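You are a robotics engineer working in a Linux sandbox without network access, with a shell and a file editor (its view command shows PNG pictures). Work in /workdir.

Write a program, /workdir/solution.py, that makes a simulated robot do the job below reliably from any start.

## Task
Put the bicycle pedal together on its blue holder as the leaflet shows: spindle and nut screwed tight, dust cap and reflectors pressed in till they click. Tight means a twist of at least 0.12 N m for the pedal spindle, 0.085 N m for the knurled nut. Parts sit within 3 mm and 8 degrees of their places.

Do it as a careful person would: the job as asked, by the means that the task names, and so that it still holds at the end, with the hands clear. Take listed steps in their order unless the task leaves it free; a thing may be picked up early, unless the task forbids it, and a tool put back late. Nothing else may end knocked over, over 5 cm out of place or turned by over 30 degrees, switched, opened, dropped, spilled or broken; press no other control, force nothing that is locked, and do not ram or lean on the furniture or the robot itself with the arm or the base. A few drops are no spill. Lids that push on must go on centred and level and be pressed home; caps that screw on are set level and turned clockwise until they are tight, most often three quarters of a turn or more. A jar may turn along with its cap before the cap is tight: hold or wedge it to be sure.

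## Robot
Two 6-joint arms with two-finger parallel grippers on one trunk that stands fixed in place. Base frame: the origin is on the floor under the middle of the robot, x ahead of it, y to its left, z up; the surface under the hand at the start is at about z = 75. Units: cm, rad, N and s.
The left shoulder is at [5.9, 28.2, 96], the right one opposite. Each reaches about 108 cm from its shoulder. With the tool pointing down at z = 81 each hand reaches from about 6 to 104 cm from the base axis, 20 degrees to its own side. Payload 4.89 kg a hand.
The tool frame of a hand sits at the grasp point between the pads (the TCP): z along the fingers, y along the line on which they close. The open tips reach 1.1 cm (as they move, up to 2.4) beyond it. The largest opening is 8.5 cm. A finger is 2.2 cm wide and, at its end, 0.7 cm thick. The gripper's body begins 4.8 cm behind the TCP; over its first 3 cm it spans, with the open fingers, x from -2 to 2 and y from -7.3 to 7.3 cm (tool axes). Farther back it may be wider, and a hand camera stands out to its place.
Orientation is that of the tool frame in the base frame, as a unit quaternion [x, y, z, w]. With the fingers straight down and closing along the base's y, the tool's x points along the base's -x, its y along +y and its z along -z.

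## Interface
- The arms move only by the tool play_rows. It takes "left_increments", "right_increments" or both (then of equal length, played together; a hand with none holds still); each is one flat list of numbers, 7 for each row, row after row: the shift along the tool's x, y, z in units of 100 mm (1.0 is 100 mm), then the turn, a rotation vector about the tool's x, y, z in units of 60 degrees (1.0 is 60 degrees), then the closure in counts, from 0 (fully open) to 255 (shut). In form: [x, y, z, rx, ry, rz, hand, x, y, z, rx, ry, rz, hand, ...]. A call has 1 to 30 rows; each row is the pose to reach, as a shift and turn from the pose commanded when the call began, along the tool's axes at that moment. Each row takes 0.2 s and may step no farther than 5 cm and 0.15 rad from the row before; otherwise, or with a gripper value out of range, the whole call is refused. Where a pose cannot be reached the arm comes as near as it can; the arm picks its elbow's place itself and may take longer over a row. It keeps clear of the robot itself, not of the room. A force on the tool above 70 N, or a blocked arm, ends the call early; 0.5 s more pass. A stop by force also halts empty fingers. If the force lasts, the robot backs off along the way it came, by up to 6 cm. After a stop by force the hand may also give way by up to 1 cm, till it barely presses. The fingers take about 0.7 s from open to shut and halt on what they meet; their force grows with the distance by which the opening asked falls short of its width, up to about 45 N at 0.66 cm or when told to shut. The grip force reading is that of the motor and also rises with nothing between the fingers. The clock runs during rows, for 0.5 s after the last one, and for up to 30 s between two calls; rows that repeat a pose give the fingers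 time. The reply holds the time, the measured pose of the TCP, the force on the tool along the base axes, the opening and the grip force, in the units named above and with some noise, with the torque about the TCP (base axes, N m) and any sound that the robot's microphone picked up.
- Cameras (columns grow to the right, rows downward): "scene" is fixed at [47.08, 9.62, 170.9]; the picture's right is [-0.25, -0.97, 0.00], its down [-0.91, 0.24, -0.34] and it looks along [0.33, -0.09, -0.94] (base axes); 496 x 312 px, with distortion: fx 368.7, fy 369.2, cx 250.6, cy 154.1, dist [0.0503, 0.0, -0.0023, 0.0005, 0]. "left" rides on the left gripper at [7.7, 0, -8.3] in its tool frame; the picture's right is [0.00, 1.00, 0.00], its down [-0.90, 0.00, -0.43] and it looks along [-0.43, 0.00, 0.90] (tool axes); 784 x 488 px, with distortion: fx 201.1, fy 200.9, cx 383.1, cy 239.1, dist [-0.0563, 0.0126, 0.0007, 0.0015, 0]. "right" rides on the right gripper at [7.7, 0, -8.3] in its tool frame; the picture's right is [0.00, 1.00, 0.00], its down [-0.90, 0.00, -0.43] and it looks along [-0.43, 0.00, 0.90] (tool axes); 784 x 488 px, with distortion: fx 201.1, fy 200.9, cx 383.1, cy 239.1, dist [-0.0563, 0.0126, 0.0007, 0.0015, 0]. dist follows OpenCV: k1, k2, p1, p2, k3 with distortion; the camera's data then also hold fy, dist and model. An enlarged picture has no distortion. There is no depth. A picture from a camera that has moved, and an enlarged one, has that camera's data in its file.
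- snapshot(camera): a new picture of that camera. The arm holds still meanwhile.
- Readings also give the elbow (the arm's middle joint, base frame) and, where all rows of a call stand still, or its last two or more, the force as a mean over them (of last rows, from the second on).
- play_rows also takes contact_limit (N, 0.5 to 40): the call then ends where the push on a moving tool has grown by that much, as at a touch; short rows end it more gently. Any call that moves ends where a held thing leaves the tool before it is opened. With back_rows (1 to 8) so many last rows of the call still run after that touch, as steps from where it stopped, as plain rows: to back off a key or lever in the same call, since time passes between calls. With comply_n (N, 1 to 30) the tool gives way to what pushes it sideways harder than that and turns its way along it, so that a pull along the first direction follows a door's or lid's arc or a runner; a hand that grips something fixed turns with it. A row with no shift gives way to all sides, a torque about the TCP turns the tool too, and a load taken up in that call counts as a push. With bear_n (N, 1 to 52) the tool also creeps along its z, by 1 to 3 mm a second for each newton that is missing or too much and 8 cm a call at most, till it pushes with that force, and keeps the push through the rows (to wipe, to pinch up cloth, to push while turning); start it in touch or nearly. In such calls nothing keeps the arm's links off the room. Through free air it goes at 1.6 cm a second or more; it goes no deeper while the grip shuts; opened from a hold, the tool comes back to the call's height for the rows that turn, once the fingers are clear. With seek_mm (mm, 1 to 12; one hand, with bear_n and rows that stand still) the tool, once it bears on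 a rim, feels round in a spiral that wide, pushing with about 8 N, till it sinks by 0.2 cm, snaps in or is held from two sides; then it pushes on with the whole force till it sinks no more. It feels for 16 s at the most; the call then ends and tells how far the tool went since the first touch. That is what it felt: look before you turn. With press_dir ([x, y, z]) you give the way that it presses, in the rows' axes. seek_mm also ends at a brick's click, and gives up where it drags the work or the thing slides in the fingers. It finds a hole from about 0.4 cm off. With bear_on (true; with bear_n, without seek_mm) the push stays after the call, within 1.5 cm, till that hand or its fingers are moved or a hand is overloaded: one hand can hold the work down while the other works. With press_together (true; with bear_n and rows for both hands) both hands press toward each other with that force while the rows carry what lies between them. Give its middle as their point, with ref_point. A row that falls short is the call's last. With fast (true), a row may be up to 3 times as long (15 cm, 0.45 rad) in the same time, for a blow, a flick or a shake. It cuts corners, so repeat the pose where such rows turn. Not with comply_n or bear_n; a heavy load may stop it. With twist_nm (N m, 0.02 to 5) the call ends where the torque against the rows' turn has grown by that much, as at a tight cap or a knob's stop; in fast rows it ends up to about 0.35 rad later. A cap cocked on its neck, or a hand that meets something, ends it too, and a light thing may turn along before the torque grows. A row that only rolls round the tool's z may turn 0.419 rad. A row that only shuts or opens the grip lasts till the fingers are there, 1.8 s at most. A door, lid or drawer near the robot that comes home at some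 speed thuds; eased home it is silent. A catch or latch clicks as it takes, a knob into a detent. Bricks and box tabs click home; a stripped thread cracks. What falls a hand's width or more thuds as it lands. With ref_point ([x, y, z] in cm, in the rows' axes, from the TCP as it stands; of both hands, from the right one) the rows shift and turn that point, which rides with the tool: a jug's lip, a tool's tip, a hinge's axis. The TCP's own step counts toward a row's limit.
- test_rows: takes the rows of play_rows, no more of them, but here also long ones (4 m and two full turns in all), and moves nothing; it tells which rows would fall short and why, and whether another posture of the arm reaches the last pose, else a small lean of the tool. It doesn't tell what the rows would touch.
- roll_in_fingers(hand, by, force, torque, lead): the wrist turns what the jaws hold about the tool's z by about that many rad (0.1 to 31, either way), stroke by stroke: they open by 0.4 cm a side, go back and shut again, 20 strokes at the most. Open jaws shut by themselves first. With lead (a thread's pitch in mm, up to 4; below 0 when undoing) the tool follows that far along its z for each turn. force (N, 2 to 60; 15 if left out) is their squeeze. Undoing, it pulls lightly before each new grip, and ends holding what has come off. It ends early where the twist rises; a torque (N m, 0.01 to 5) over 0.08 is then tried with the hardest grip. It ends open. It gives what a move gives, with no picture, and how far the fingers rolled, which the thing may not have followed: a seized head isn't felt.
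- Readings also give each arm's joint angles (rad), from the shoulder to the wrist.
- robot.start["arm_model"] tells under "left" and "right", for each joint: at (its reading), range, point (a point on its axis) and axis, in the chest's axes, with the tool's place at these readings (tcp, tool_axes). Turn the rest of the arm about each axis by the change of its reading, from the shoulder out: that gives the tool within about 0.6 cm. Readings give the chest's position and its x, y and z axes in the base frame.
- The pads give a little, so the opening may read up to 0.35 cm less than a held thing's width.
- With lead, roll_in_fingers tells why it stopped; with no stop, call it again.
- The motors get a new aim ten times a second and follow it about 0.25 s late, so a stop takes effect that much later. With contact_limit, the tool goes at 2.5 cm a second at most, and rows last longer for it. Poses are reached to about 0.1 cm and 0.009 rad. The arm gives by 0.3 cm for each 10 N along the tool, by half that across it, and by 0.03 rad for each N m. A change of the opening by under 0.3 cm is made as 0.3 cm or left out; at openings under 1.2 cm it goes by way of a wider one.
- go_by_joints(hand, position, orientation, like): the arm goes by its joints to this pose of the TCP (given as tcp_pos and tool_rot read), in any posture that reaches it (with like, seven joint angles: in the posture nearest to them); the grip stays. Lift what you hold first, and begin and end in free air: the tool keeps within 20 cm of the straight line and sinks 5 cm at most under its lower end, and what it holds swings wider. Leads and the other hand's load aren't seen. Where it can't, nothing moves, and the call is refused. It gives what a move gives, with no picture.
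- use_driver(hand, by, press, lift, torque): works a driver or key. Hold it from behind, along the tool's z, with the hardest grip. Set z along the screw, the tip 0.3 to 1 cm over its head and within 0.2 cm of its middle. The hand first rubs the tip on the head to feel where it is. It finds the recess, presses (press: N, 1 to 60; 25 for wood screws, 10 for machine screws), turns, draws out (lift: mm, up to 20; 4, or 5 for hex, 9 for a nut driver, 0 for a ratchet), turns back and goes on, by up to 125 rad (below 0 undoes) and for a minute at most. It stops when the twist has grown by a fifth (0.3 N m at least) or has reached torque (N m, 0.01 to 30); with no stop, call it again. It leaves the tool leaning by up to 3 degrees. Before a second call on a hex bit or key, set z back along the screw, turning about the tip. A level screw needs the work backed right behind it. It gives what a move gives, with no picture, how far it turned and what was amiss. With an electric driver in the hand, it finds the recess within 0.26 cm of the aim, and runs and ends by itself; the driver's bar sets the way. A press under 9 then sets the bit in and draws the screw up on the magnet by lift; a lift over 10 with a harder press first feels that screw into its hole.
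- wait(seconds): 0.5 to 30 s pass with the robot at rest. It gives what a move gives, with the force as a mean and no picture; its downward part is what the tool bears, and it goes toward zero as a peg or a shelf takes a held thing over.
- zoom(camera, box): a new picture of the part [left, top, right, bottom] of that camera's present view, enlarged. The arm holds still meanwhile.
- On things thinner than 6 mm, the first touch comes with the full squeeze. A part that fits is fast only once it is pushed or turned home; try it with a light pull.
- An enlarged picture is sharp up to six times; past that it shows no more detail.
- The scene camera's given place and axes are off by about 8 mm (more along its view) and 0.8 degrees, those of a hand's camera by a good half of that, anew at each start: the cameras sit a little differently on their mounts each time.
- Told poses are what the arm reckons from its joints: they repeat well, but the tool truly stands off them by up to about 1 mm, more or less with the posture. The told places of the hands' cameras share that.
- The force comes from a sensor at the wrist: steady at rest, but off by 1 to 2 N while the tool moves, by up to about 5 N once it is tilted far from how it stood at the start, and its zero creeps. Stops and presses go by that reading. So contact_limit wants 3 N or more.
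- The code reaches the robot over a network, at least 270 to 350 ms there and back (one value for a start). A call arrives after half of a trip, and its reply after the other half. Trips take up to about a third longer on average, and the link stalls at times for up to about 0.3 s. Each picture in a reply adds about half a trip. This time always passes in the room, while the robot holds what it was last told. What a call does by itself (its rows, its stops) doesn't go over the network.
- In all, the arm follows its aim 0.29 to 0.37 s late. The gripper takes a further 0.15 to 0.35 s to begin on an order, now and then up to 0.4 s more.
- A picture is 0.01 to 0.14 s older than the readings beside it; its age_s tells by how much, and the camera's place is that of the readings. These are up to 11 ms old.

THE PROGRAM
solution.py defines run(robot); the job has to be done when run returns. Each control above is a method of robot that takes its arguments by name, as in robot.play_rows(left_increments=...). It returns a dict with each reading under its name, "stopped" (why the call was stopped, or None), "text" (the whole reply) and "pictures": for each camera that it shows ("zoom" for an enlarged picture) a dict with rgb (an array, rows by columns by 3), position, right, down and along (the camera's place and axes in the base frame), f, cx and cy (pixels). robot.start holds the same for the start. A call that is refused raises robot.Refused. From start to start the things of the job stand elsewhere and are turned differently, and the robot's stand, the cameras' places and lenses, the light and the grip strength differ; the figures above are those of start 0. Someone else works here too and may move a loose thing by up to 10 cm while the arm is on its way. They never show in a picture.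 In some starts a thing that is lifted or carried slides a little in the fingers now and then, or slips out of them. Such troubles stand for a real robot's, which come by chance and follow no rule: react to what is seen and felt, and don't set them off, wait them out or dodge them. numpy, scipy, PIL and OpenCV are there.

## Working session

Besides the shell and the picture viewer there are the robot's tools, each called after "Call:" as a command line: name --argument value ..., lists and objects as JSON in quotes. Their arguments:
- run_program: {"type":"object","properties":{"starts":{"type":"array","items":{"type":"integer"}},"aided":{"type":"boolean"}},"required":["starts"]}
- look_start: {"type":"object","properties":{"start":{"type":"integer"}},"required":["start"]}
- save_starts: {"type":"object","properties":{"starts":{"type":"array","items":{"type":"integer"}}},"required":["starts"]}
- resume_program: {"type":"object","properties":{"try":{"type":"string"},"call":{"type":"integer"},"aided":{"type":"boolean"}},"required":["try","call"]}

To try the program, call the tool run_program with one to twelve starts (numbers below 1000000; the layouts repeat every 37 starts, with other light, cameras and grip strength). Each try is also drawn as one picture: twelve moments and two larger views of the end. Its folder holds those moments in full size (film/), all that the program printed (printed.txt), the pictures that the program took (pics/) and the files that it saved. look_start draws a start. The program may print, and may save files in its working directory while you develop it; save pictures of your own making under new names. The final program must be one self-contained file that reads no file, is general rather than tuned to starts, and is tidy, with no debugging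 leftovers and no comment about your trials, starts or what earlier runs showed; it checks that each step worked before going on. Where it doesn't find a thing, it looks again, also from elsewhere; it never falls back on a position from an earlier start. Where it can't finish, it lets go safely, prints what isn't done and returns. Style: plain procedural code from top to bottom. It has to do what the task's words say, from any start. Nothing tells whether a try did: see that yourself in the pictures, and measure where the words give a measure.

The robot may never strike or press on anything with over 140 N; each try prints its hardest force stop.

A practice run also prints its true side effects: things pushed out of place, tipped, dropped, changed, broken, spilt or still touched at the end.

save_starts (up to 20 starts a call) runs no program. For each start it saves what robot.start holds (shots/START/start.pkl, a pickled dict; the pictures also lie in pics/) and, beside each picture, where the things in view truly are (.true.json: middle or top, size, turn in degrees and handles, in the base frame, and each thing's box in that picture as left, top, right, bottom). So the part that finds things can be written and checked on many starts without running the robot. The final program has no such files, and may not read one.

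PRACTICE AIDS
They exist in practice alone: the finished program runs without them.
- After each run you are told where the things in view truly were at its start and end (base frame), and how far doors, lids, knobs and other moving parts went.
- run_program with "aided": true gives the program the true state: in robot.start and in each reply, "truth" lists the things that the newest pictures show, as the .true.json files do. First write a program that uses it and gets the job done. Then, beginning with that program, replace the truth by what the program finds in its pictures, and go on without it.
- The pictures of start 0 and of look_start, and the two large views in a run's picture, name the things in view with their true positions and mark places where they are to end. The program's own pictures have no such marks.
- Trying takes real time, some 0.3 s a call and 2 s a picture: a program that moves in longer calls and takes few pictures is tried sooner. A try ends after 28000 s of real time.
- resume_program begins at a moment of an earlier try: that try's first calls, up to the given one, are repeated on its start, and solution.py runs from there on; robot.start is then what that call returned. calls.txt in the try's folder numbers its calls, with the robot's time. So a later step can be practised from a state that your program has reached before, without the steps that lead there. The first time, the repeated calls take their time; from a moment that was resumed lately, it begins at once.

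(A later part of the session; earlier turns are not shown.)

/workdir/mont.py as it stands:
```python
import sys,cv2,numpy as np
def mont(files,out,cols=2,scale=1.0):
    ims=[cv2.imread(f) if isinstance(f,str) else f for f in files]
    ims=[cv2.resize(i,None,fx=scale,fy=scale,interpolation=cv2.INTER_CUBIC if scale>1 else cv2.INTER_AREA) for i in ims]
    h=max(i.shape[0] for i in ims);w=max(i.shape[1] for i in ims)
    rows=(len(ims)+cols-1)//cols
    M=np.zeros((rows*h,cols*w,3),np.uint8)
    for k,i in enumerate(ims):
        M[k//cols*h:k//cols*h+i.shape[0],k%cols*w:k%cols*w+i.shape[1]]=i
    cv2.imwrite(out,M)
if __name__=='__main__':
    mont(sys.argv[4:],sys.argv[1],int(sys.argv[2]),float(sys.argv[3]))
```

```bash
cd /workdir; cat src/b_plan.py; cat t_plan.py 2>/dev/null || cat src/t_plan.py
```

```text
# ---------------------------------------------------------------- reach and room

CELL = 0.25
AZIMUTHS = np.arange(-150, 151, 10.0)
TILTS = (0, 3, 6, 10, 15, 20, 25, 30, 35, 40, 45, 50)


def slack(hand, p, R):
    """How much further the arm could stretch in this pose; below 0 it is out of reach."""
    wrist = p - 24.2 * R[:, 2] - [6, 42 * SIDE[hand], 96]
    swing = np.arctan2(wrist[1], wrist[0]) + SIDE[hand] * np.arcsin(13.4 / max(np.hypot(*wrist[:2]), 14))
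    across = np.array([-np.sin(swing), np.cos(swing), 0])
    link = np.cross(R[:, 2], across)
    if np.linalg.norm(link) < 0.4:
        return -9.0
    link /= np.linalg.norm(link)
    if abs(np.arctan2(link @ R[:, 1], -link @ R[:, 0])) > 2.95:
        return -9.0
    wrist -= 10 * link
    return 80.8 - np.linalg.norm(wrist - across * (wrist @ across))


def tip_reach(gap):
    """How far the fingertips reach beyond the TCP at this opening."""
    return np.sqrt(5.7 ** 2 - (gap / 2 - 0.6) ** 2) - 3.3


def gripper_shape(gap):
    y, tip = gap / 2, tip_reach(gap)
    shape = [block(-2, 2, -3.8, 3.8, -7.8, -4.8, 'robot'), block(-3.8, 3.8, -3.8, 3.8, -18, -7.8, 'robot'),
             block(-5.4, -3.2, -1.6, 1.6, -12.3, -8.2, 'robot')]
    for s in (-1, 1):
        shape += [block(-1.1, 1.1, y * s, (y + 0.72) * s, tip - 3.75, tip, 'robot'),
                  block(-0.9, 0.9, (y + 0.7) * s, (y + 1.3) * s, tip - 4.7, tip - 0.65, 'robot'),
                  block(-1.8, 1.8, y * s, min(y + 3.6, 7.3) * s, tip - 6.2, tip - 4.3, 'robot'),
                  block(-1.8, 1.8, y * s, min(y + 4.9, 7.3) * s, -5.5, tip - 6.2, 'robot'),
                  block(-2, 2, 3 * s, 7.2 * s, -10, -5.5, 'robot')]
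    return shape + [block(3.8, 10, -1.6, 1.6, -12, -8.2, 'robot')]


def gripper_points(gap):
    """Points all over the gripper and its camera, in the tool's frame."""
    key = round(gap, 1)
    if key not in S['hulls']:
        points = []
        for piece in gripper_shape(key):
            low, high = corners_of(piece).min(0), corners_of(piece).max(0)
            spacing = 0.5 if high[2] > 0 else 1.0
            ticks = [np.linspace(a, b, int(np.ceil((b - a) / spacing)) + 1) for a, b in zip(low, high)]
            grid = np.stack(np.meshgrid(*ticks), -1).reshape(-1, 3)
            points.append(grid[((grid == low) | (grid == high)).any(1)])
        S['hulls'][key] = np.vstack(points)
    return S['hulls'][key]


def placed(name):
    """Where a part is that has been fitted on the holder."""
    p, Q = S['holder']
    offset, axes = S['fitted'][name]
    return p + Q @ offset, Q @ axes


def scenery(without=()):
    """Everything known on the board, as (shape, place, axes)."""
    things = [(SHAPE['holder'], *S['holder'])] + S['fixtures']
    things += [(SHAPE[kind(n)], *placed(n)) for n in S['fitted'] if n not in without]
    return things + [(SHAPE[kind(n)], *where) for n, where in S['loose'].items() if n not in without]


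def relief(without=()):
    """Height maps of the board and what stands on it, widened by a narrow and by a roomy margin."""
    p, Q = S['holder']
    origin = p[:2] - [45, 70]
    cells = np.stack(np.meshgrid(np.arange(0, 90, CELL), np.arange(0, 140, CELL)), -1) + origin
    local = (cells - p[:2]) @ Q[:2, :2]
    heights = np.where((np.abs(local) < [16.6, 41.1]).all(-1), p[2], p[2] - 1.2)
    leaflet = np.minimum(p[2] + 2.2 * (local[..., 0] - 18.5), p[2] + 27)
    heights = np.maximum(heights, leaflet).astype(np.float32)
    for shape, place, axes in scenery(without):
        for piece in shape:
            corners = corners_of(piece) @ axes.T + place
            mask = np.zeros(heights.shape, np.uint8)
            cv2.fillConvexPoly(mask, cv2.convexHull(np.rint((corners[:, :2] - origin) / CELL).astype(np.int32)), 1)
            heights[mask > 0] = np.maximum(heights[mask > 0], corners[:, 2].max())
    discs = [cv2.getStructuringElement(cv2.MORPH_ELLIPSE, (n, n)) for n in (3, 9)]
    return origin, [cv2.dilate(heights, disc) for disc in discs]


def crowding(land, p, R, gap):
    """0 where the gripper can come straight down to this pose with room to spare, more if it is tight."""
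    origin, (narrow, roomy) = land
    points = gripper_points(gap) @ R.T + p
    column, row = np.clip(np.rint((points[:, :2] - origin) / CELL).astype(int), 0, np.array(narrow.shape[::-1]) - 1).T
    if (points[:, 2] - narrow[row, column]).min() < 0.1:
        return np.inf
    upper = gripper_points(gap)[:, 2] < -1.5
    return 12.0 * ((points[:, 2] - roomy[row, column] - 0.8 * upper).min() < 0.1)


def top_of_all(without=()):
    return max((corners_of(piece) @ Q[2] + p[2]).max() for shape, p, Q in scenery(without) for piece in shape)


def travel_height(R, hanging=0.0, without=()):
    """TCP height at which the gripper and what hangs from it pass over everything."""
    return top_of_all(without) + 1.2 + max(hanging, -(gripper_points(3.0) @ R[2]).min())


def pose_cost(hand, land, p, R, gap, z_high):
    """What it costs to come down from z_high to this pose; infinite if that cannot be done."""
    spare = min(slack(hand, p, R), slack(hand, np.r_[p[:2], max(z_high, p[2])], R) + 0.3)
    if spare < 0:
        return np.inf
    return 4 * max(0.0, 1.2 - spare) + crowding(land, p, R, gap)


def best_stance(point, spot, gap, tilts, azimuths=AZIMUTHS, without=(), hands=SIDE):
    """The hand and lean with which a spot of the tool is best brought to a point."""
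    land, best = relief(without), (np.inf,)
    for tilt in tilts:
        z_high = travel_height(tool_axes(0, tilt))
        for hand in hands:
            for az in azimuths:
                cost = abs(tilt - tilts[0]) + 0.02 * abs(az) + 2 * (hand != S['busy'])
                if cost < best[0]:
                    R = tool_axes(az, tilt)
                    cost += pose_cost(hand, land, point - R @ spot(tilt), R, gap, z_high)
                    best = min(best, (cost, hand, az, tilt), key=lambda option: option[0])
    return best[1:] if np.isfinite(best[0]) else None


# For each part: the height of the grasp above its foot, that point's place along the fingers,
# and the leans with which the spindle's tip stays clear of the palm.
GRASP = {'spindle': (9.0, 0.9, 0), 'seal': (0.2, 1.9, 25), 'large bearing': (0.4, 1.9, 20), 'sleeve': (4.0, 1.2, 0),
         'body': (5.1, 1.4, 0), 'small bearing': (0.45, 2.0, 0), 'nut': (0.5, 2.0, 0), 'cap': (1.25, 1.8, 0),
         'reflector': (4.3, 1.8, 0)}


def grasps(name, where):
    """Ways to take a part, as (cost, az, tilt, TCP, open gap)."""
    p, Q = where
    up, along, least_tilt = GRASP[kind(name)]
    if kind(name) == 'body':
        ways = [(0.2 * abs(a), heading(Q[:, 0]) + a + b) for a in range(-30, 31, 10) for b in (0, 180)]
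    elif kind(name) == 'reflector':
        ways = [(0, heading(Q[:, 1]) + b) for b in (0, 180)]
    else:
        ways = [(0, az) for az in AZIMUTHS]
    for tilt in TILTS:
        if tilt >= least_tilt:
            for cost, az in ways:
                if abs(wrap(az)) <= 150:
                    R = tool_axes(az, tilt)
                    for extra, spot, spare in ((0, (0, 0, along), 1.2), (8, (0, 0, along), 0.6)):
                        yield (cost + extra + tilt + 0.02 * abs(wrap(az)), wrap(az), tilt,
                               p + Q[:, 2] * up - R @ spot, WIDTH[kind(name)] + spare)


def plan_carry(name, goal, free_turn, without):
    """Chooses the hand and the grasp with which a part can be taken and brought to its goal."""
    p, Q = S['loose'][name]
    here, there = relief([name]), relief([name, *without])
    best, arrivals = (np.inf,), {}
    for cost, az, tilt, tcp, gap in sorted(grasps(name, (p, Q)), key=lambda g: g[0]):
        if cost >= best[0]:
            break
        R = tool_axes(az, tilt)
        foot = R.T @ (p - tcp)
        z_high = travel_height(R, tcp[2] - p[2], [name])
        ends = AZIMUTHS if free_turn else [wrap(az + heading(goal[1][:, 0]) - heading(Q[:, 0]) + b) for b in (0, 180)]
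        for hand in SIDE:
            total = cost + 2 * (hand != S['busy']) + pose_cost(hand, here, tcp, R, gap, z_high)
            for end in ends if total < best[0] else ():
                key = hand, round(end), tilt, round(gap, 1)
                if key not in arrivals and abs(end) <= 150:
                    R_end = tool_axes(end, tilt)
                    arrivals[key] = pose_cost(hand, there, goal[0] - R_end @ foot, R_end, gap, z_high)
                score = total + arrivals.get(key, np.inf) + 0.02 * abs(end - az)
                if score < best[0]:
                    best = score, dict(hand=hand, az=az, tilt=tilt, spot=R.T @ (p + Q[:, 2] * GRASP[kind(name)][0] - tcp), gap=gap, end=end)
    return best[1] if np.isfinite(best[0]) else None
import json,sys,time
exec(open('a_base.py').read()+open('b_plan.py').read())
NAMES={'seal ring':'seal','spacer sleeve':'sleeve','pedal body':'body','pedal spindle':'spindle','knurled nut':'nut','dust cap':'cap','pedal reflector':'reflector'}
def load(s):
    T={}
    for c in ['scene','left','right']:
        for t in json.load(open(f'../shots/{s}/pics/000_{c}.true.json'))['things']: T[(t['name'],tuple(t['centre']))]=t
    L={}
    for t in T.values():
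        n=NAMES.get(t['name'],t['name'])
        if n=='reflector': n+=' 2' if 'reflector 1' in L else ' 1'
        if kind(n) in WIDTH: L[n]=(np.r_[t['centre'][:2],t['foot_top_z'][0]],spin(t['yaw']))
    H=np.r_[L['spindle'][0][:2]-[3,15],76.2]
    return H,L
for s in range(20):
    H,L=load(s)
    if len(sys.argv)>1:
        d=np.array([float(sys.argv[1]),float(sys.argv[2]),76.2])-H; H=H+d; L={n:(p+d,Q) for n,(p,Q) in L.items()}
    S.update(holder=(H,np.eye(3)),fixtures=[],loose=L,fitted={},hulls={},busy='left')
    out=[];t0=time.time()
    for n in ['spindle','seal','large bearing','sleeve','body','small bearing','nut','cap','reflector 1','reflector 2']:
        if n not in L: out.append(n+' missing'); continue
        k=kind(n); off=np.array([0,{'reflector 1':-4.45,'reflector 2':4.45}.get(n,0),SEAT[k]])
        goal=(H+off+UP*{'spindle':0.7,'small bearing':1.6,'nut':0.8,'reflector':1.6,'large bearing':0.6}.get(k,0),spin(90))
        pl=plan_carry(n,goal,k not in('body','reflector'),[m for m in S['fitted'] if m!='cap'])
        out.append(n[:3]+(':NONE' if pl is None else f":{pl['hand'][0]}{pl['tilt']}/{pl['az']:.0f}>{pl['end']:.0f}"))
        if pl: S['busy']=pl['hand']
        del L[n]; S['fitted'][n]=(off,spin(90))
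    print(s,H[:2],' '.join(out),round(time.time()-t0,1))
```

```bash
cd /workdir; cat dev/lib1.py; cat dev/geo.py
```

```text
import numpy as np, cv2, pickle
from scipy.spatial.transform import Rotation as Rot
np.set_printoptions(precision=3, suppress=True, linewidth=200)
S = {}
LOG=open('log.txt','w')
def print(*a): LOG.write(' '.join(str(x) for x in a)+'\n'); LOG.flush()
DOWN = np.diag([-1.0, 1.0, -1.0])
def rz(a): return Rot.from_euler('z', a, degrees=True).as_matrix()
def ry(a): return Rot.from_euler('y', a, degrees=True).as_matrix()
def ori(az=0, tilt=0, roll=0):
    return rz(az) @ ry(-tilt) @ DOWN @ rz(-roll)
def call(name, **kw):
    r = getattr(S['robot'], name)(**kw)
    if 'left_tcp_pos' in r: S['last'] = r
    S['n'] = S.get('n', 0) + 1
    return r
def pose(h):
    r = S['last']
    return np.array(r[h + '_tcp_pos'], float), Rot.from_quat(r[h + '_tool_rot']).as_matrix()
def init(robot):
    S['robot'] = robot; S['last'] = robot.start; S['n'] = 0
    if 'left_tcp_pos' not in robot.start: call('wait',seconds=0.5)
    r=S['last']
    S['grip'] = {h: (255 if r[h+'_grasp_force']>5 else counts(r[h+'_grip_width'])) for h in ('left','right')}
def counts(w): return float(np.clip(255 * (1 - w / 8.5), 0, 255))
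def notes(r): return [l[:120] for l in r['text'].split('\n') if not l.startswith(('left_', 'right_', 'chest', 'time_s','left joints','right joints'))]
def show(h, r, tag=''):
    p, R = pose(h); a=R[:,2]
    print(f"#{S['n']} t={r['time_s']:.1f} {tag} p={p} az={np.degrees(np.arctan2(-R[0,1],R[1,1])):.1f} tilt={np.degrees(np.arccos(min(1,-a[2]))):.1f} side={np.degrees(R[2,1]):.1f} F={np.array(r[h+'_force'])} M={np.array(r[h+'_moment'])} w={r[h+'_grip_width']} g={r[h+'_grasp_force']} {[n[:75] for n in notes(r)]}")
def move(h, p=None, R=None, grip=None, step=4.0, turn=0.13, hold=0, tag=None, **kw):
    p0, R0 = pose(h)
    p = p0 if p is None else np.array(p, float)
    R = R0 if R is None else R
    if grip is not None: S['grip'][h] = grip
    d = R0.T @ (p - p0); w = Rot.from_matrix(R0.T @ R).as_rotvec()
    n = int(max(1, np.ceil(np.linalg.norm(d) / step), np.ceil(np.linalg.norm(w) / turn)))
    if n + hold > 30:
        f = (30 - hold) / n * 0.9
        r = move(h, p0 + f * (p - p0), R0 @ Rot.from_rotvec(w * f).as_matrix(), step=step, turn=turn, tag=tag, **kw)
        if r['stopped']: return r
        return move(h, p, R, step=step, turn=turn, hold=hold, tag=tag, **kw)
    rows = []
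    for i in list(range(1, n + 1)) + [n] * hold:
        rows += list(d * i / n / 10) + list(w * i / n / (np.pi / 3)) + [S['grip'][h]]
    r = call('play_rows', **{h + '_increments': [float(x) for x in rows]}, **kw)
    if tag is not None: show(h, r, tag)
    return r
def at(h,G,R,zg,xg=0,**kw): return move(h,np.array(G,float)-R@[xg,0,zg],R,**kw)
def dz(h,d,**kw): return move(h,pose(h)[0]+[0,0,d],**kw)
def still(h, grip=None, n=1, tag=None, **kw):
    if grip is not None: S['grip'][h] = grip
    r = call('play_rows', **{h + '_increments': [0, 0, 0, 0, 0, 0, float(S['grip'][h])] * n}, **kw)
    if tag is not None: show(h, r, tag)
    return r
def press(h,n,seek=None,rows=3,tag='press'):
    R=pose(h)[1]; kw={'seek_mm':seek} if seek else {}
    return still(h,n=rows,tag=f'{tag} {n}',bear_n=n,press_dir=[float(x) for x in R.T@[0,0,-1]],**kw)
def twist(h,G,angles,tag='twist',rise=None,**kw):
    """turn about the vertical through G"""
    p0,R0=pose(h); ax=R0.T@[0,0,1.]; rows=[]
    for i,a in enumerate(angles):
        rows+=list(ax*(rise[i] if rise is not None else 0)/10)+list(ax*a/60)+[S['grip'][h]]
    if 'bear_n' in kw: kw['press_dir']=[float(-x) for x in ax]
    r=call('play_rows',**{h+'_increments':[float(x) for x in rows]},ref_point=[float(x) for x in R0.T@(np.array(G)-p0)],**kw)
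    if tag: show(h,r,tag)
    return r
def campose(h):
    p, R = pose(h)
    a = np.arctan2(0.43, 0.903)
    C = np.array([[0, 1, 0], [-np.cos(a), 0, -np.sin(a)], [-np.sin(a), 0, np.cos(a)]]).T
    return p + R @ [7.7, 0, -8.3], R @ C
def zoom_at(h, X, z=6.0, name=None):
    c, C = campose(h)
    q = C.T @ (np.array(X) - c); x, y = q[:2] / q[2]
    r2 = x * x + y * y; k = 1 - 0.0563 * r2 + 0.0126 * r2 * r2
    u, v = 383.1 + 201.1 * x * k, 239.1 + 200.9 * y * k
    w, hh = 392 / z, 244 / z
    u = np.clip(u, w, 784 - w); v = np.clip(v, hh, 488 - hh)
    r = call('zoom', camera=h, box=[int(round(t)) for t in (u - w, v - hh, u + w, v + hh)])
    pic = r['pictures']['zoom']
    if name: pickle.dump((pic, pose(h), S['last'].get(h + '_grip_width'), r.get('truth')), open(name + '.pkl', 'wb'))
    return pic
def truth(r=None):
    T = {}
    for t in (r or S['robot'].start)['truth']:
        T.setdefault(t['name'], []).append(t)
    return T
def tr(name):
    r = call('snapshot', camera='scene')
    print('   truth', [(t['name'], t['centre'], t['yaw'], t['tilt'], t['foot_top_z']) for t in r['truth'] if any(n in t['name'] for n in name.split(','))])
def joints(h, p, R):
    """stretch of the arm (cm), wrist bend and wrist roll"""
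    s = 1 if h == 'left' else -1
    d = np.array(p) - 24.2 * R[:, 2] - [6, 42 * s, 96]
    az = np.arctan2(d[1], d[0]) + s * np.arcsin(13.4 / np.hypot(d[0], d[1]))
    n = np.array([-np.sin(az), np.cos(az), 0])
    a5 = np.cross(R[:, 2], n); a5 /= np.linalg.norm(a5)
    w = d - 10 * a5; w = w - n * (w @ n)
    roll = np.arctan2(a5 @ R[:, 1], -a5 @ R[:, 0])
    return np.linalg.norm(w), np.arccos(R[:, 2] @ n), roll
def part(h,zg): p,R=pose(h); return p+R[:,2]*zg
def fetch(h,name,src,w,zg,Rs,Rd,H,ztop):
    src=np.array(src,float); H=np.array(H,float)
    p,R=pose(h); move(h,[*p[:2],max(p[2],94)])
    at(h,[*src[:2],91],Rs,zg,grip=counts(w+1.2))
    at(h,src+[0,0,2],Rs,zg)
    at(h,src,Rs,zg,tag='at '+name)
    zoom_at(h,src,6,name+'0')
    still(h,255,tag='grip')
    zoom_at(h,src,6,name+'g')
    at(h,[*src[:2],ztop+1.2],Rs,zg,step=3,tag='lift')
    at(h,[*H[:2],ztop+1.2],Rd,zg,tag='over')
    at(h,[*H[:2],ztop+0.3],Rd,zg,tag='over')
    zoom_at(h,[*H[:2],89.5],6,name+'1')
def lower(h,zg,zend,lim=9,step=0.5):
    r=dz(h,zend-part(h,zg)[2],step=step,contact_limit=lim,tag='down')
    print('   part',part(h,zg)); return r
def release(h,name,w,obs,z=82):
    zoom_at(obs,[84,4,z],6,name+'2')
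    still(h,counts(w+1.0),tag='open')
    p,R=pose(h)
    move(h,[*p[:2],max(94,p[2]+3)])
    zoom_at(obs,[84,4,z],6,name+'3')
    tr(name)
import numpy as np, cv2, pickle
from scipy.spatial.transform import Rotation as Rot
np.set_printoptions(precision=3, suppress=True, linewidth=200)
def tube(z0,z1,r,ri=0,col='steel'): return ('tube',z0,z1,r,ri,col)
def box(x0,x1,y0,y1,z0,z1,col='steel'): return ('prism',z0,z1,np.array([[x0,y0],[x1,y0],[x1,y1],[x0,y1]],float),0,col)
def hexa(z0,z1,af,col): a=np.radians(np.arange(30,390,60)); return ('prism',z0,z1,af/np.sqrt(3)*np.c_[np.cos(a),np.sin(a)],0,col)
def inside(shape,P,m=0.0):
    hit=np.zeros(P.shape[:-1],bool); r=np.hypot(P[...,0],P[...,1])
    for kind,z0,z1,a,b,col in shape:
        k=(P[...,2]>z0+m)&(P[...,2]<z1-m)
        if kind=='tube': k&=(r<a-m)&((r>b+m)|(b==0))
        else:
            for u,v in zip(a,np.roll(a,-1,0)):
                t=(v-u)/np.linalg.norm(v-u); k&=(P[...,1]-u[1])*t[0]-(P[...,0]-u[0])*t[1]>m
        hit|=k
    return hit
def edges(shape,eye,ds=0.08):
    P=[];T=[];K=[]
    def line(a,b,k):
        a=np.array(a,float);b=np.array(b,float); L=np.linalg.norm(b-a); n=max(1,int(L/ds))
        P.append(a+np.outer((np.arange(n)+.5)/n,b-a)); T.append(np.tile((b-a)/L,(n,1))); K.append(np.full(n,k))
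    for k,(kind,z0,z1,a,b,col) in enumerate(shape):
        if kind=='tube':
            for r in (a,b):
                if r==0: continue
                t=np.linspace(0,2*np.pi,int(2*np.pi*r/ds),endpoint=False)
                for z in (z0,z1):
                    P.append(np.c_[r*np.cos(t),r*np.sin(t),0*t+z]); T.append(np.c_[-np.sin(t),np.cos(t),0*t]); K.append(np.full(len(t),k))
            d=np.hypot(*eye[:2])
            if d>a:
                for s in (-1,1):
                    t=np.arctan2(eye[1],eye[0])+s*np.arccos(a/d); x,y=a*np.cos(t),a*np.sin(t); line([x,y,z0],[x,y,z1],k)
        else:
            for u,v in zip(a,np.roll(a,-1,0)):
                line([*u,z0],[*u,z1],k); line([*u,z0],[*v,z0],k); line([*u,z1],[*v,z1],k)
    return np.vstack(P),np.vstack(T),np.concatenate(K)
STEPS=np.r_[np.arange(0.04,1,0.05),np.arange(1,12,0.15)]
def hidden(shape,P,eye):
    d=eye-P; d/=np.linalg.norm(d,axis=1)[:,None]
    return inside(shape,P[:,None]+STEPS[None,:,None]*d[:,None],0.005).any(1)
def camera(pic,cal):
    C=np.array([pic['right'],pic['down'],pic['along']]).T
    return np.array(pic['position'])+C@cal[:3], C@Rot.from_rotvec(cal[3:6]).as_matrix()
def project(pic,cal,X):
    c,C=camera(pic,cal); q=(X-c)@C
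    return pic['f']*q[...,:2]/q[...,2:]+[pic['cx'],pic['cy']]
def rz(a): return Rot.from_euler('z', a, degrees=True).as_matrix()
def draw(pic,cal,items,sc=2):
    im=cv2.resize((255*(pic['rgb'][...,::-1]/255.)**0.7).astype(np.uint8),None,fx=sc,fy=sc,interpolation=cv2.INTER_CUBIC)
    for shape,p,Q in items:
        eye=(camera(pic,cal)[0]-p)@Q
        P,T,K=edges(shape,eye); P=P[~hidden(shape,P,eye)]
        for u,v in project(pic,cal,P@Q.T+p): cv2.circle(im,(int(round((u+.5)*sc-.5)),int(round((v+.5)*sc-.5))),1,(255,0,255),-1)
    return im[::-1,::-1].copy()
def body(pl0=3.8,pl1=4.1,pw=1.25,pz0=0.3,pz1=5.75,rz1=4.75,rx=4.95,bw=0.9,b0=0.6,b1=1.5,b2=4.6,b3=5.5,ry=0.88,lip=0.55,lx=4.78):
    s=[tube(0,6.1,1.4,0.95,'black')]
    for k in (-1,1):
        def bx(x0,x1,*a): return box(*sorted((k*x0,k*x1)),*a)
        s+=[bx(1.2,pl0,-bw,bw,b0,b1,'black'),bx(1.2,pl0,-bw,bw,b2,b3,'black'),bx(pl0,pl1,-pw,pw,pz0,pz1),bx(pl1,rx,ry,pw,pz0,rz1),bx(pl1,rx,-pw,-ry,pz0,rz1),bx(lx,rx,lip,ry,pz0,rz1),bx(lx,rx,-ry,-lip,pz0,rz1),bx(pl1,rx,-ry,ry,pz0,0.8)]
    return s
CAL0={'left':np.r_[0.232,-0.377,-0.293,np.radians([-0.307,-0.121,-0.082])],'right':np.r_[0.018,0.444,0.333,np.radians([-0.405,-0.245,0.16])]}
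OFF0={'left':np.array([-0.05,0.085,0.05]),'right':np.array([-0.09,0.035,0.08])}
```

```bash
cd /workdir; ls shots/0 shots/0/pics runs/019_start0 runs/019_start0/pics | head -80; cat dev/ba.py; cat dev/e15.py; cat pk.py; cat shots/0/pics/000_scene.true.json | head -c 1500
```

```text
runs/019_start0:
calls.txt
film
film.png
log.txt
pics
printed.txt
r0a.pkl
r0b.pkl
r0c.pkl
r0d.pkl
r0e.pkl
r0f.pkl
r1a.pkl
r1b.pkl
r1c.pkl
r1d.pkl
r1e.pkl
r1f.pkl
refl0.pkl
refl1.pkl
reflg.pkl
solution.py

runs/019_start0/pics:
396_zoom.json
396_zoom.png
398_scene.json
398_scene.png
399_zoom.json
399_zoom.png
401_scene.json
401_scene.png
404_scene.json
404_scene.png
407_scene.json
407_scene.png
410_scene.json
410_scene.png
413_scene.json
413_scene.png
414_zoom.json
414_zoom.png
417_scene.json
417_scene.png
418_zoom.json
418_zoom.png
421_scene.json
421_scene.png
423_scene.json
423_scene.png
425_scene.json
425_scene.png
427_scene.json
427_scene.png
429_scene.json
429_scene.png
430_zoom.json
430_zoom.png
432_scene.json
432_scene.png
433_zoom.json
433_zoom.png
439_zoom.json
439_zoom.png
441_zoom.json
441_zoom.png
445_zoom.json
445_zoom.png
446_zoom.json
446_zoom.png
448_scene.json
448_scene.png
449_zoom.json
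449_zoom.png
451_scene.json
451_scene.png
452_zoom.json
452_zoom.png
455_scene.json
import pickle,cv2,numpy as np,sys
from scipy.optimize import least_squares
from scipy.spatial.transform import Rotation as Rot
from scipy.ndimage import map_coordinates, gaussian_filter1d
np.set_printoptions(precision=3, suppress=True, linewidth=200)
def feat(rgb,k):
    r,g,b=[rgb[...,i].astype(np.float32) for i in range(3)]
    return {'boss':r-b,'blue':b-r,'yellow':(r+g)/2-b}[k]
def edge(pic,k):
    f=feat(pic['rgb'],k); r,g,b=[pic['rgb'][...,i].astype(np.float32) for i in range(3)]
    if k=='boss': m=(b-r)/(b+r+1)<0.2
    elif k=='blue': m=(b-r)/(b+r+1)>0.2
    else: m=(r-b)/(b+r+1)>0.45
    cs,_=cv2.findContours(m.astype(np.uint8),cv2.RETR_LIST,cv2.CHAIN_APPROX_NONE)
    best=None
    for c in cs:
        if len(c)<100: continue
        e=cv2.fitEllipse(c); a=np.pi*e[1][0]*e[1][1]/4
        if abs(cv2.contourArea(c)/a-1)<0.03 and np.hypot(e[0][0]-392,e[0][1]-244)<120 and (best is None or a>best[0]): best=a,e
    e=best[1]; t=np.linspace(0,2*np.pi,120,endpoint=False); A=np.radians(e[2]); Q=np.array([[np.cos(A),-np.sin(A)],[np.sin(A),np.cos(A)]])
    P=np.array(e[0])+(np.c_[e[1][0]/2*np.cos(t),e[1][1]/2*np.sin(t)])@Q.T
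    N=np.c_[np.cos(t)/e[1][0],np.sin(t)/e[1][1]]@Q.T; N/=np.linalg.norm(N,axis=1)[:,None]
    s=np.arange(-6,6.01,.25); X=P[:,None]+s[None,:,None]*N[:,None]
    v=map_coordinates(f,[X[...,1],X[...,0]],order=1); g=-gaussian_filter1d(v,4,axis=1,order=1)
    i=np.clip(g.argmax(1),1,len(s)-2); j=np.arange(len(t)); a,b,c=g[j,i-1],g[j,i],g[j,i+1]
    o=s[i]+.25*(a-c)/(2*(a-2*b+c)-1e-9)
    return P+o[:,None]*N
def rays(pic,uv):
    return np.c_[(uv[:,0]-pic['cx'])/pic['f'],(uv[:,1]-pic['cy'])/pic['f'],np.ones(len(uv))]
if __name__=='__main__':
  for st in (0,6,16,18):
    D=pickle.load(open(f'../runs/007_start{st}/cal.pkl','rb'))
    for h in ('left','right'):
        obs=[]
        for hh,k,X,pic,ps,q,cmd in D:
            if hh!=h: continue
            try: uv=edge(pic,'boss' if k==0 else 'blue' if h=='left' else 'yellow')
            except Exception as e: print('skip'); continue
            C=np.array([pic['right'],pic['down'],pic['along']]).T
            obs.append((k,X,pic['position'],C,rays(pic,uv),ps))
        T0=[[o[1] for o in obs if o[0]==k][0] for k in (0,1)]
        def res(x,per=False):
            dR=Rot.from_rotvec(x[3:6]).as_matrix(); out=[]
            for k,X,c,C,d,ps in obs:
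                T=T0[k]+x[6+4*k:9+4*k]; rad=x[9+4*k]
                c2=c+C@x[:3]; w=d@(C@dR).T
                P=c2+w*((T[2]-c2[2])/w[:,2])[:,None]
                e=P[:,:2]-T[:2]; n=np.linalg.norm(e,axis=1)
                if per:
                    out.append(np.linalg.lstsq(np.c_[e/n[:,None],np.ones(len(n))],n-rad,rcond=None)[0])
                else: out.append(n-rad)
            return np.array(out) if per else np.concatenate(out)
        x=np.zeros(14); x[9]=1.6;x[13]=0.9
        s=least_squares(res,x); s=least_squares(res,s.x,loss='soft_l1',f_scale=0.01); x=s.x
        print(st,h,'cam',x[:3],np.degrees(x[3:6]),'boss',x[6:10],'ring',x[10:14],'rms',np.std(s.fun).round(4))
        print(np.round(res(x,True).T*10,2))
def run(robot):
    init(robot)
    h='right'; o=np.array([-0.08,0.04,0.08]); H=np.array([84.1,4.1,0])+o
    move('left',[76,-4+16,92],ori(-50,35))
    for k,(y,src) in enumerate(((-4.45,None),(4.45,[92.5,-26,80.9]))):
        if src: 
            move('left',[70,28,93],ori(-50,35)); 
            fetch(h,'refl',src+o,0.6,1.8,ori(0,30),ori(0,30),H+[0,y,0],92.3)
        zoom_at(h,[84.1,4.1+y,87],6,f'r{k}a')
        lower(h,1.8,90.0,5,0.3); tr('refl,body')
        zoom_at(h,[84.1,4.1+y,87],6,f'r{k}b')
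        if k==0: 
            p0=pose(h)[0]
            for d in ([1,0,0],[-1,0,0],[0,1,0],[0,-1,0]):
                move(h,pose(h)[0]+np.array(d)*0.2,tag=f'wig {d}'); tr('refl,body'); move(h,p0)
        lower(h,1.8,86.0,5,0.3); tr('refl,body')
        zoom_at(h,[84.1,4.1+y,87],6,f'r{k}c')
        still(h,counts(1.4),tag='open'); dz(h,3); tr('refl,body')
        zoom_at(h,[84.1,4.1+y,87],6,f'r{k}d')
        R=pose(h)[1]
        at(h,[H[0],H[1]+y,89.5],R,2.4,1.0,grip=255,hold=3)
        r=dz(h,-3,step=0.5,contact_limit=5,tag='down'); tr('refl,body')
        for n in (10,20,30,40): press(h,n,rows=8); tr('refl,body')
        zoom_at(h,[84.1,4.1+y,87],6,f'r{k}e')
        dz(h,7); tr('refl,body')
        zoom_at(h,[84.1,4.1+y,86],5,f'r{k}f')
import sys,pickle,cv2,numpy as np
from mont import mont
# pk.py run cols scale crop names...
run,cols,sc,crop=sys.argv[1],int(sys.argv[2]),float(sys.argv[3]),int(sys.argv[4])
ims=[]
for n in sys.argv[5:]:
    im=pickle.load(open(f'runs/{run}/{n}.pkl','rb'))[0]['rgb'][::-1,::-1,::-1]
    im=im[:,crop:784-crop].copy(); cv2.putText(im,n,(5,20),0,0.7,(255,0,255),2); ims.append(im)
mont(ims,'pics/m.png',cols,sc)
{"time_s": 0.0, "things": [{"name": "seal ring", "centre": [78.0, 26.0, 77.4], "size": [2.3, 2.2, 0.4], "yaw": -90.0, "tilt": 0, "foot_top_z": [77.2, 77.6], "box": [159, 185, 168, 194]}, {"name": "large bearing", "centre": [87.0, 33.0, 77.4], "size": [2.2, 2.1, 0.8], "yaw": -90.0, "tilt": 0, "foot_top_z": [77.0, 77.8], "box": [127, 160, 137, 169]}, {"name": "spacer sleeve", "centre": [92.5, 2.4, 78.7], "size": [1.4, 1.3, 5.0], "yaw": -162.0, "tilt": 0, "foot_top_z": [76.2, 81.2], "box": [235, 111, 242, 124]}, {"name": "pedal body", "centre": [92.3, -15.6, 79.2], "size": [9.9, 2.8, 6.1], "yaw": 86.0, "tilt": 0, "foot_top_z": [76.2, 82.3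], "box": [283, 91, 322, 115]}, {"name": "small bearing", "centre": [78.0, -9.0, 77.4], "size": [1.8, 1.7, 0.8], "yaw": -90.0, "tilt": 0, "foot_top_z": [77.0, 77.8], "box": [290, 154, 296, 161]}, {"name": "pedal spindle", "centre": [87.0, 19.0, 82.0], "size": [2.3, 2.0, 10.5], "yaw": -90.0, "tilt": 0, "foot_top_z": [76.8, 87.3], "box": [175, 135, 187, 155]}, {"name": "knurled nut", "centre": [78.0, -17.0, 77.2], "size": [1.7, 1.7, 0.9], "yaw": -90.0, "tilt": 0, "foot_top_z": [76.8, 77.7], "box": [318, 147, 326, 154]}, {"name": "dust cap", "centre": [75.7, -31.9, 77.2], "size": [2.6, 2.6, 2.0], "yaw": -161.0, "tilt": 0, "foot_top_z": [76.2, 78.1], "box": [372, 140, 383, 151]}, {"name": "pedal reflector", "centre": [87.5, -26.0, 79.1], "size": [0.6, 1.6, 5.0], "yaw": -90.0, "tilt": 0, "foot_top_z": [76.6, 81.6], "box": [340, 102, 348, 114]}, {"nam
```

View /workdir/start0/pics/000_scene.png

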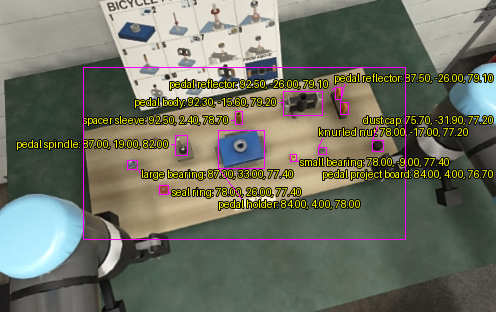

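```bash
cd /workdir; for d in runs/0{08,11,12,13,14,15,16,17,18,19}_start0; do echo $d: $(cd $d; ls *.pkl 2>/dev/null | sed 's/.pkl//' | tr '\n' ' '); done; cat mont.py
```

```text
runs/008_start0: body0 body1 body2 body3 g1 g2 g3 large0 large1 large2 large3 nut0 nut1 nut2 seal0 seal1 seal2 seal3 sleeve0 sleeve1 sleeve2 sleeve3 sleeve4 small0 small1 small2 small3 small4 sp_hi sp_lo
runs/011_start0: body0 body1 body2 body3 bodyg large0 large1 large2 large3 largeg nut0 nut1 nut2 nutg seal0 seal1 seal2 seal3 sealg sleeve0 sleeve1 sleeve2 sleeve3 sleeveg small0 small1 small2 small3 small4 smallg
runs/012_start0: large2 large3
runs/013_start0: large2 large3
runs/014_start0: body0 body1 body2 body3 bodyg nut0 nut1 nut2 nutg sleeve0 sleeve1 sleeve2 sleeve3 sleeveg small0 small1 small2 small3 small4 smallg
runs/015_start0: nut0 nut1 nut2 nut3 nut4 nut5 nutg small2 small3
runs/016_start0: nut0 nut1 nut2 nut3 nut4 nut5 nutg
runs/017_start0:
runs/018_start0: cap0 cap1 cap2 cap3 cap5 cap6 cap7 capg refl0 refl1 refl4 refl5 reflg
runs/019_start0: r0a r0b r0c r0d r0e r0f r1a r1b r1c r1d r1e r1f refl0 refl1 reflg
import sys,cv2,numpy as np
def mont(files,out,cols=2,scale=1.0):
    ims=[cv2.imread(f) if isinstance(f,str) else f for f in files]
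    ims=[cv2.resize(i,None,fx=scale,fy=scale,interpolation=cv2.INTER_CUBIC if scale>1 else cv2.INTER_AREA) for i in ims]
    h=max(i.shape[0] for i in ims);w=max(i.shape[1] for i in ims)
    rows=(len(ims)+cols-1)//cols
    M=np.zeros((rows*h,cols*w,3),np.uint8)
    for k,i in enumerate(ims):
        M[k//cols*h:k//cols*h+i.shape[0],k%cols*w:k%cols*w+i.shape[1]]=i
    cv2.imwrite(out,M)
if __name__=='__main__':
    mont(sys.argv[4:],sys.argv[1],int(sys.argv[2]),float(sys.argv[3]))
```

```bash
cd /workdir; python3 pk.py 011_start0 4 0.7 100 seal0 sealg seal1 large0 largeg large1 sleeve0 sleeve1 body0 body1 small0 small1 nut0 nutg nut1 smallg
```

```text
(no output)
```

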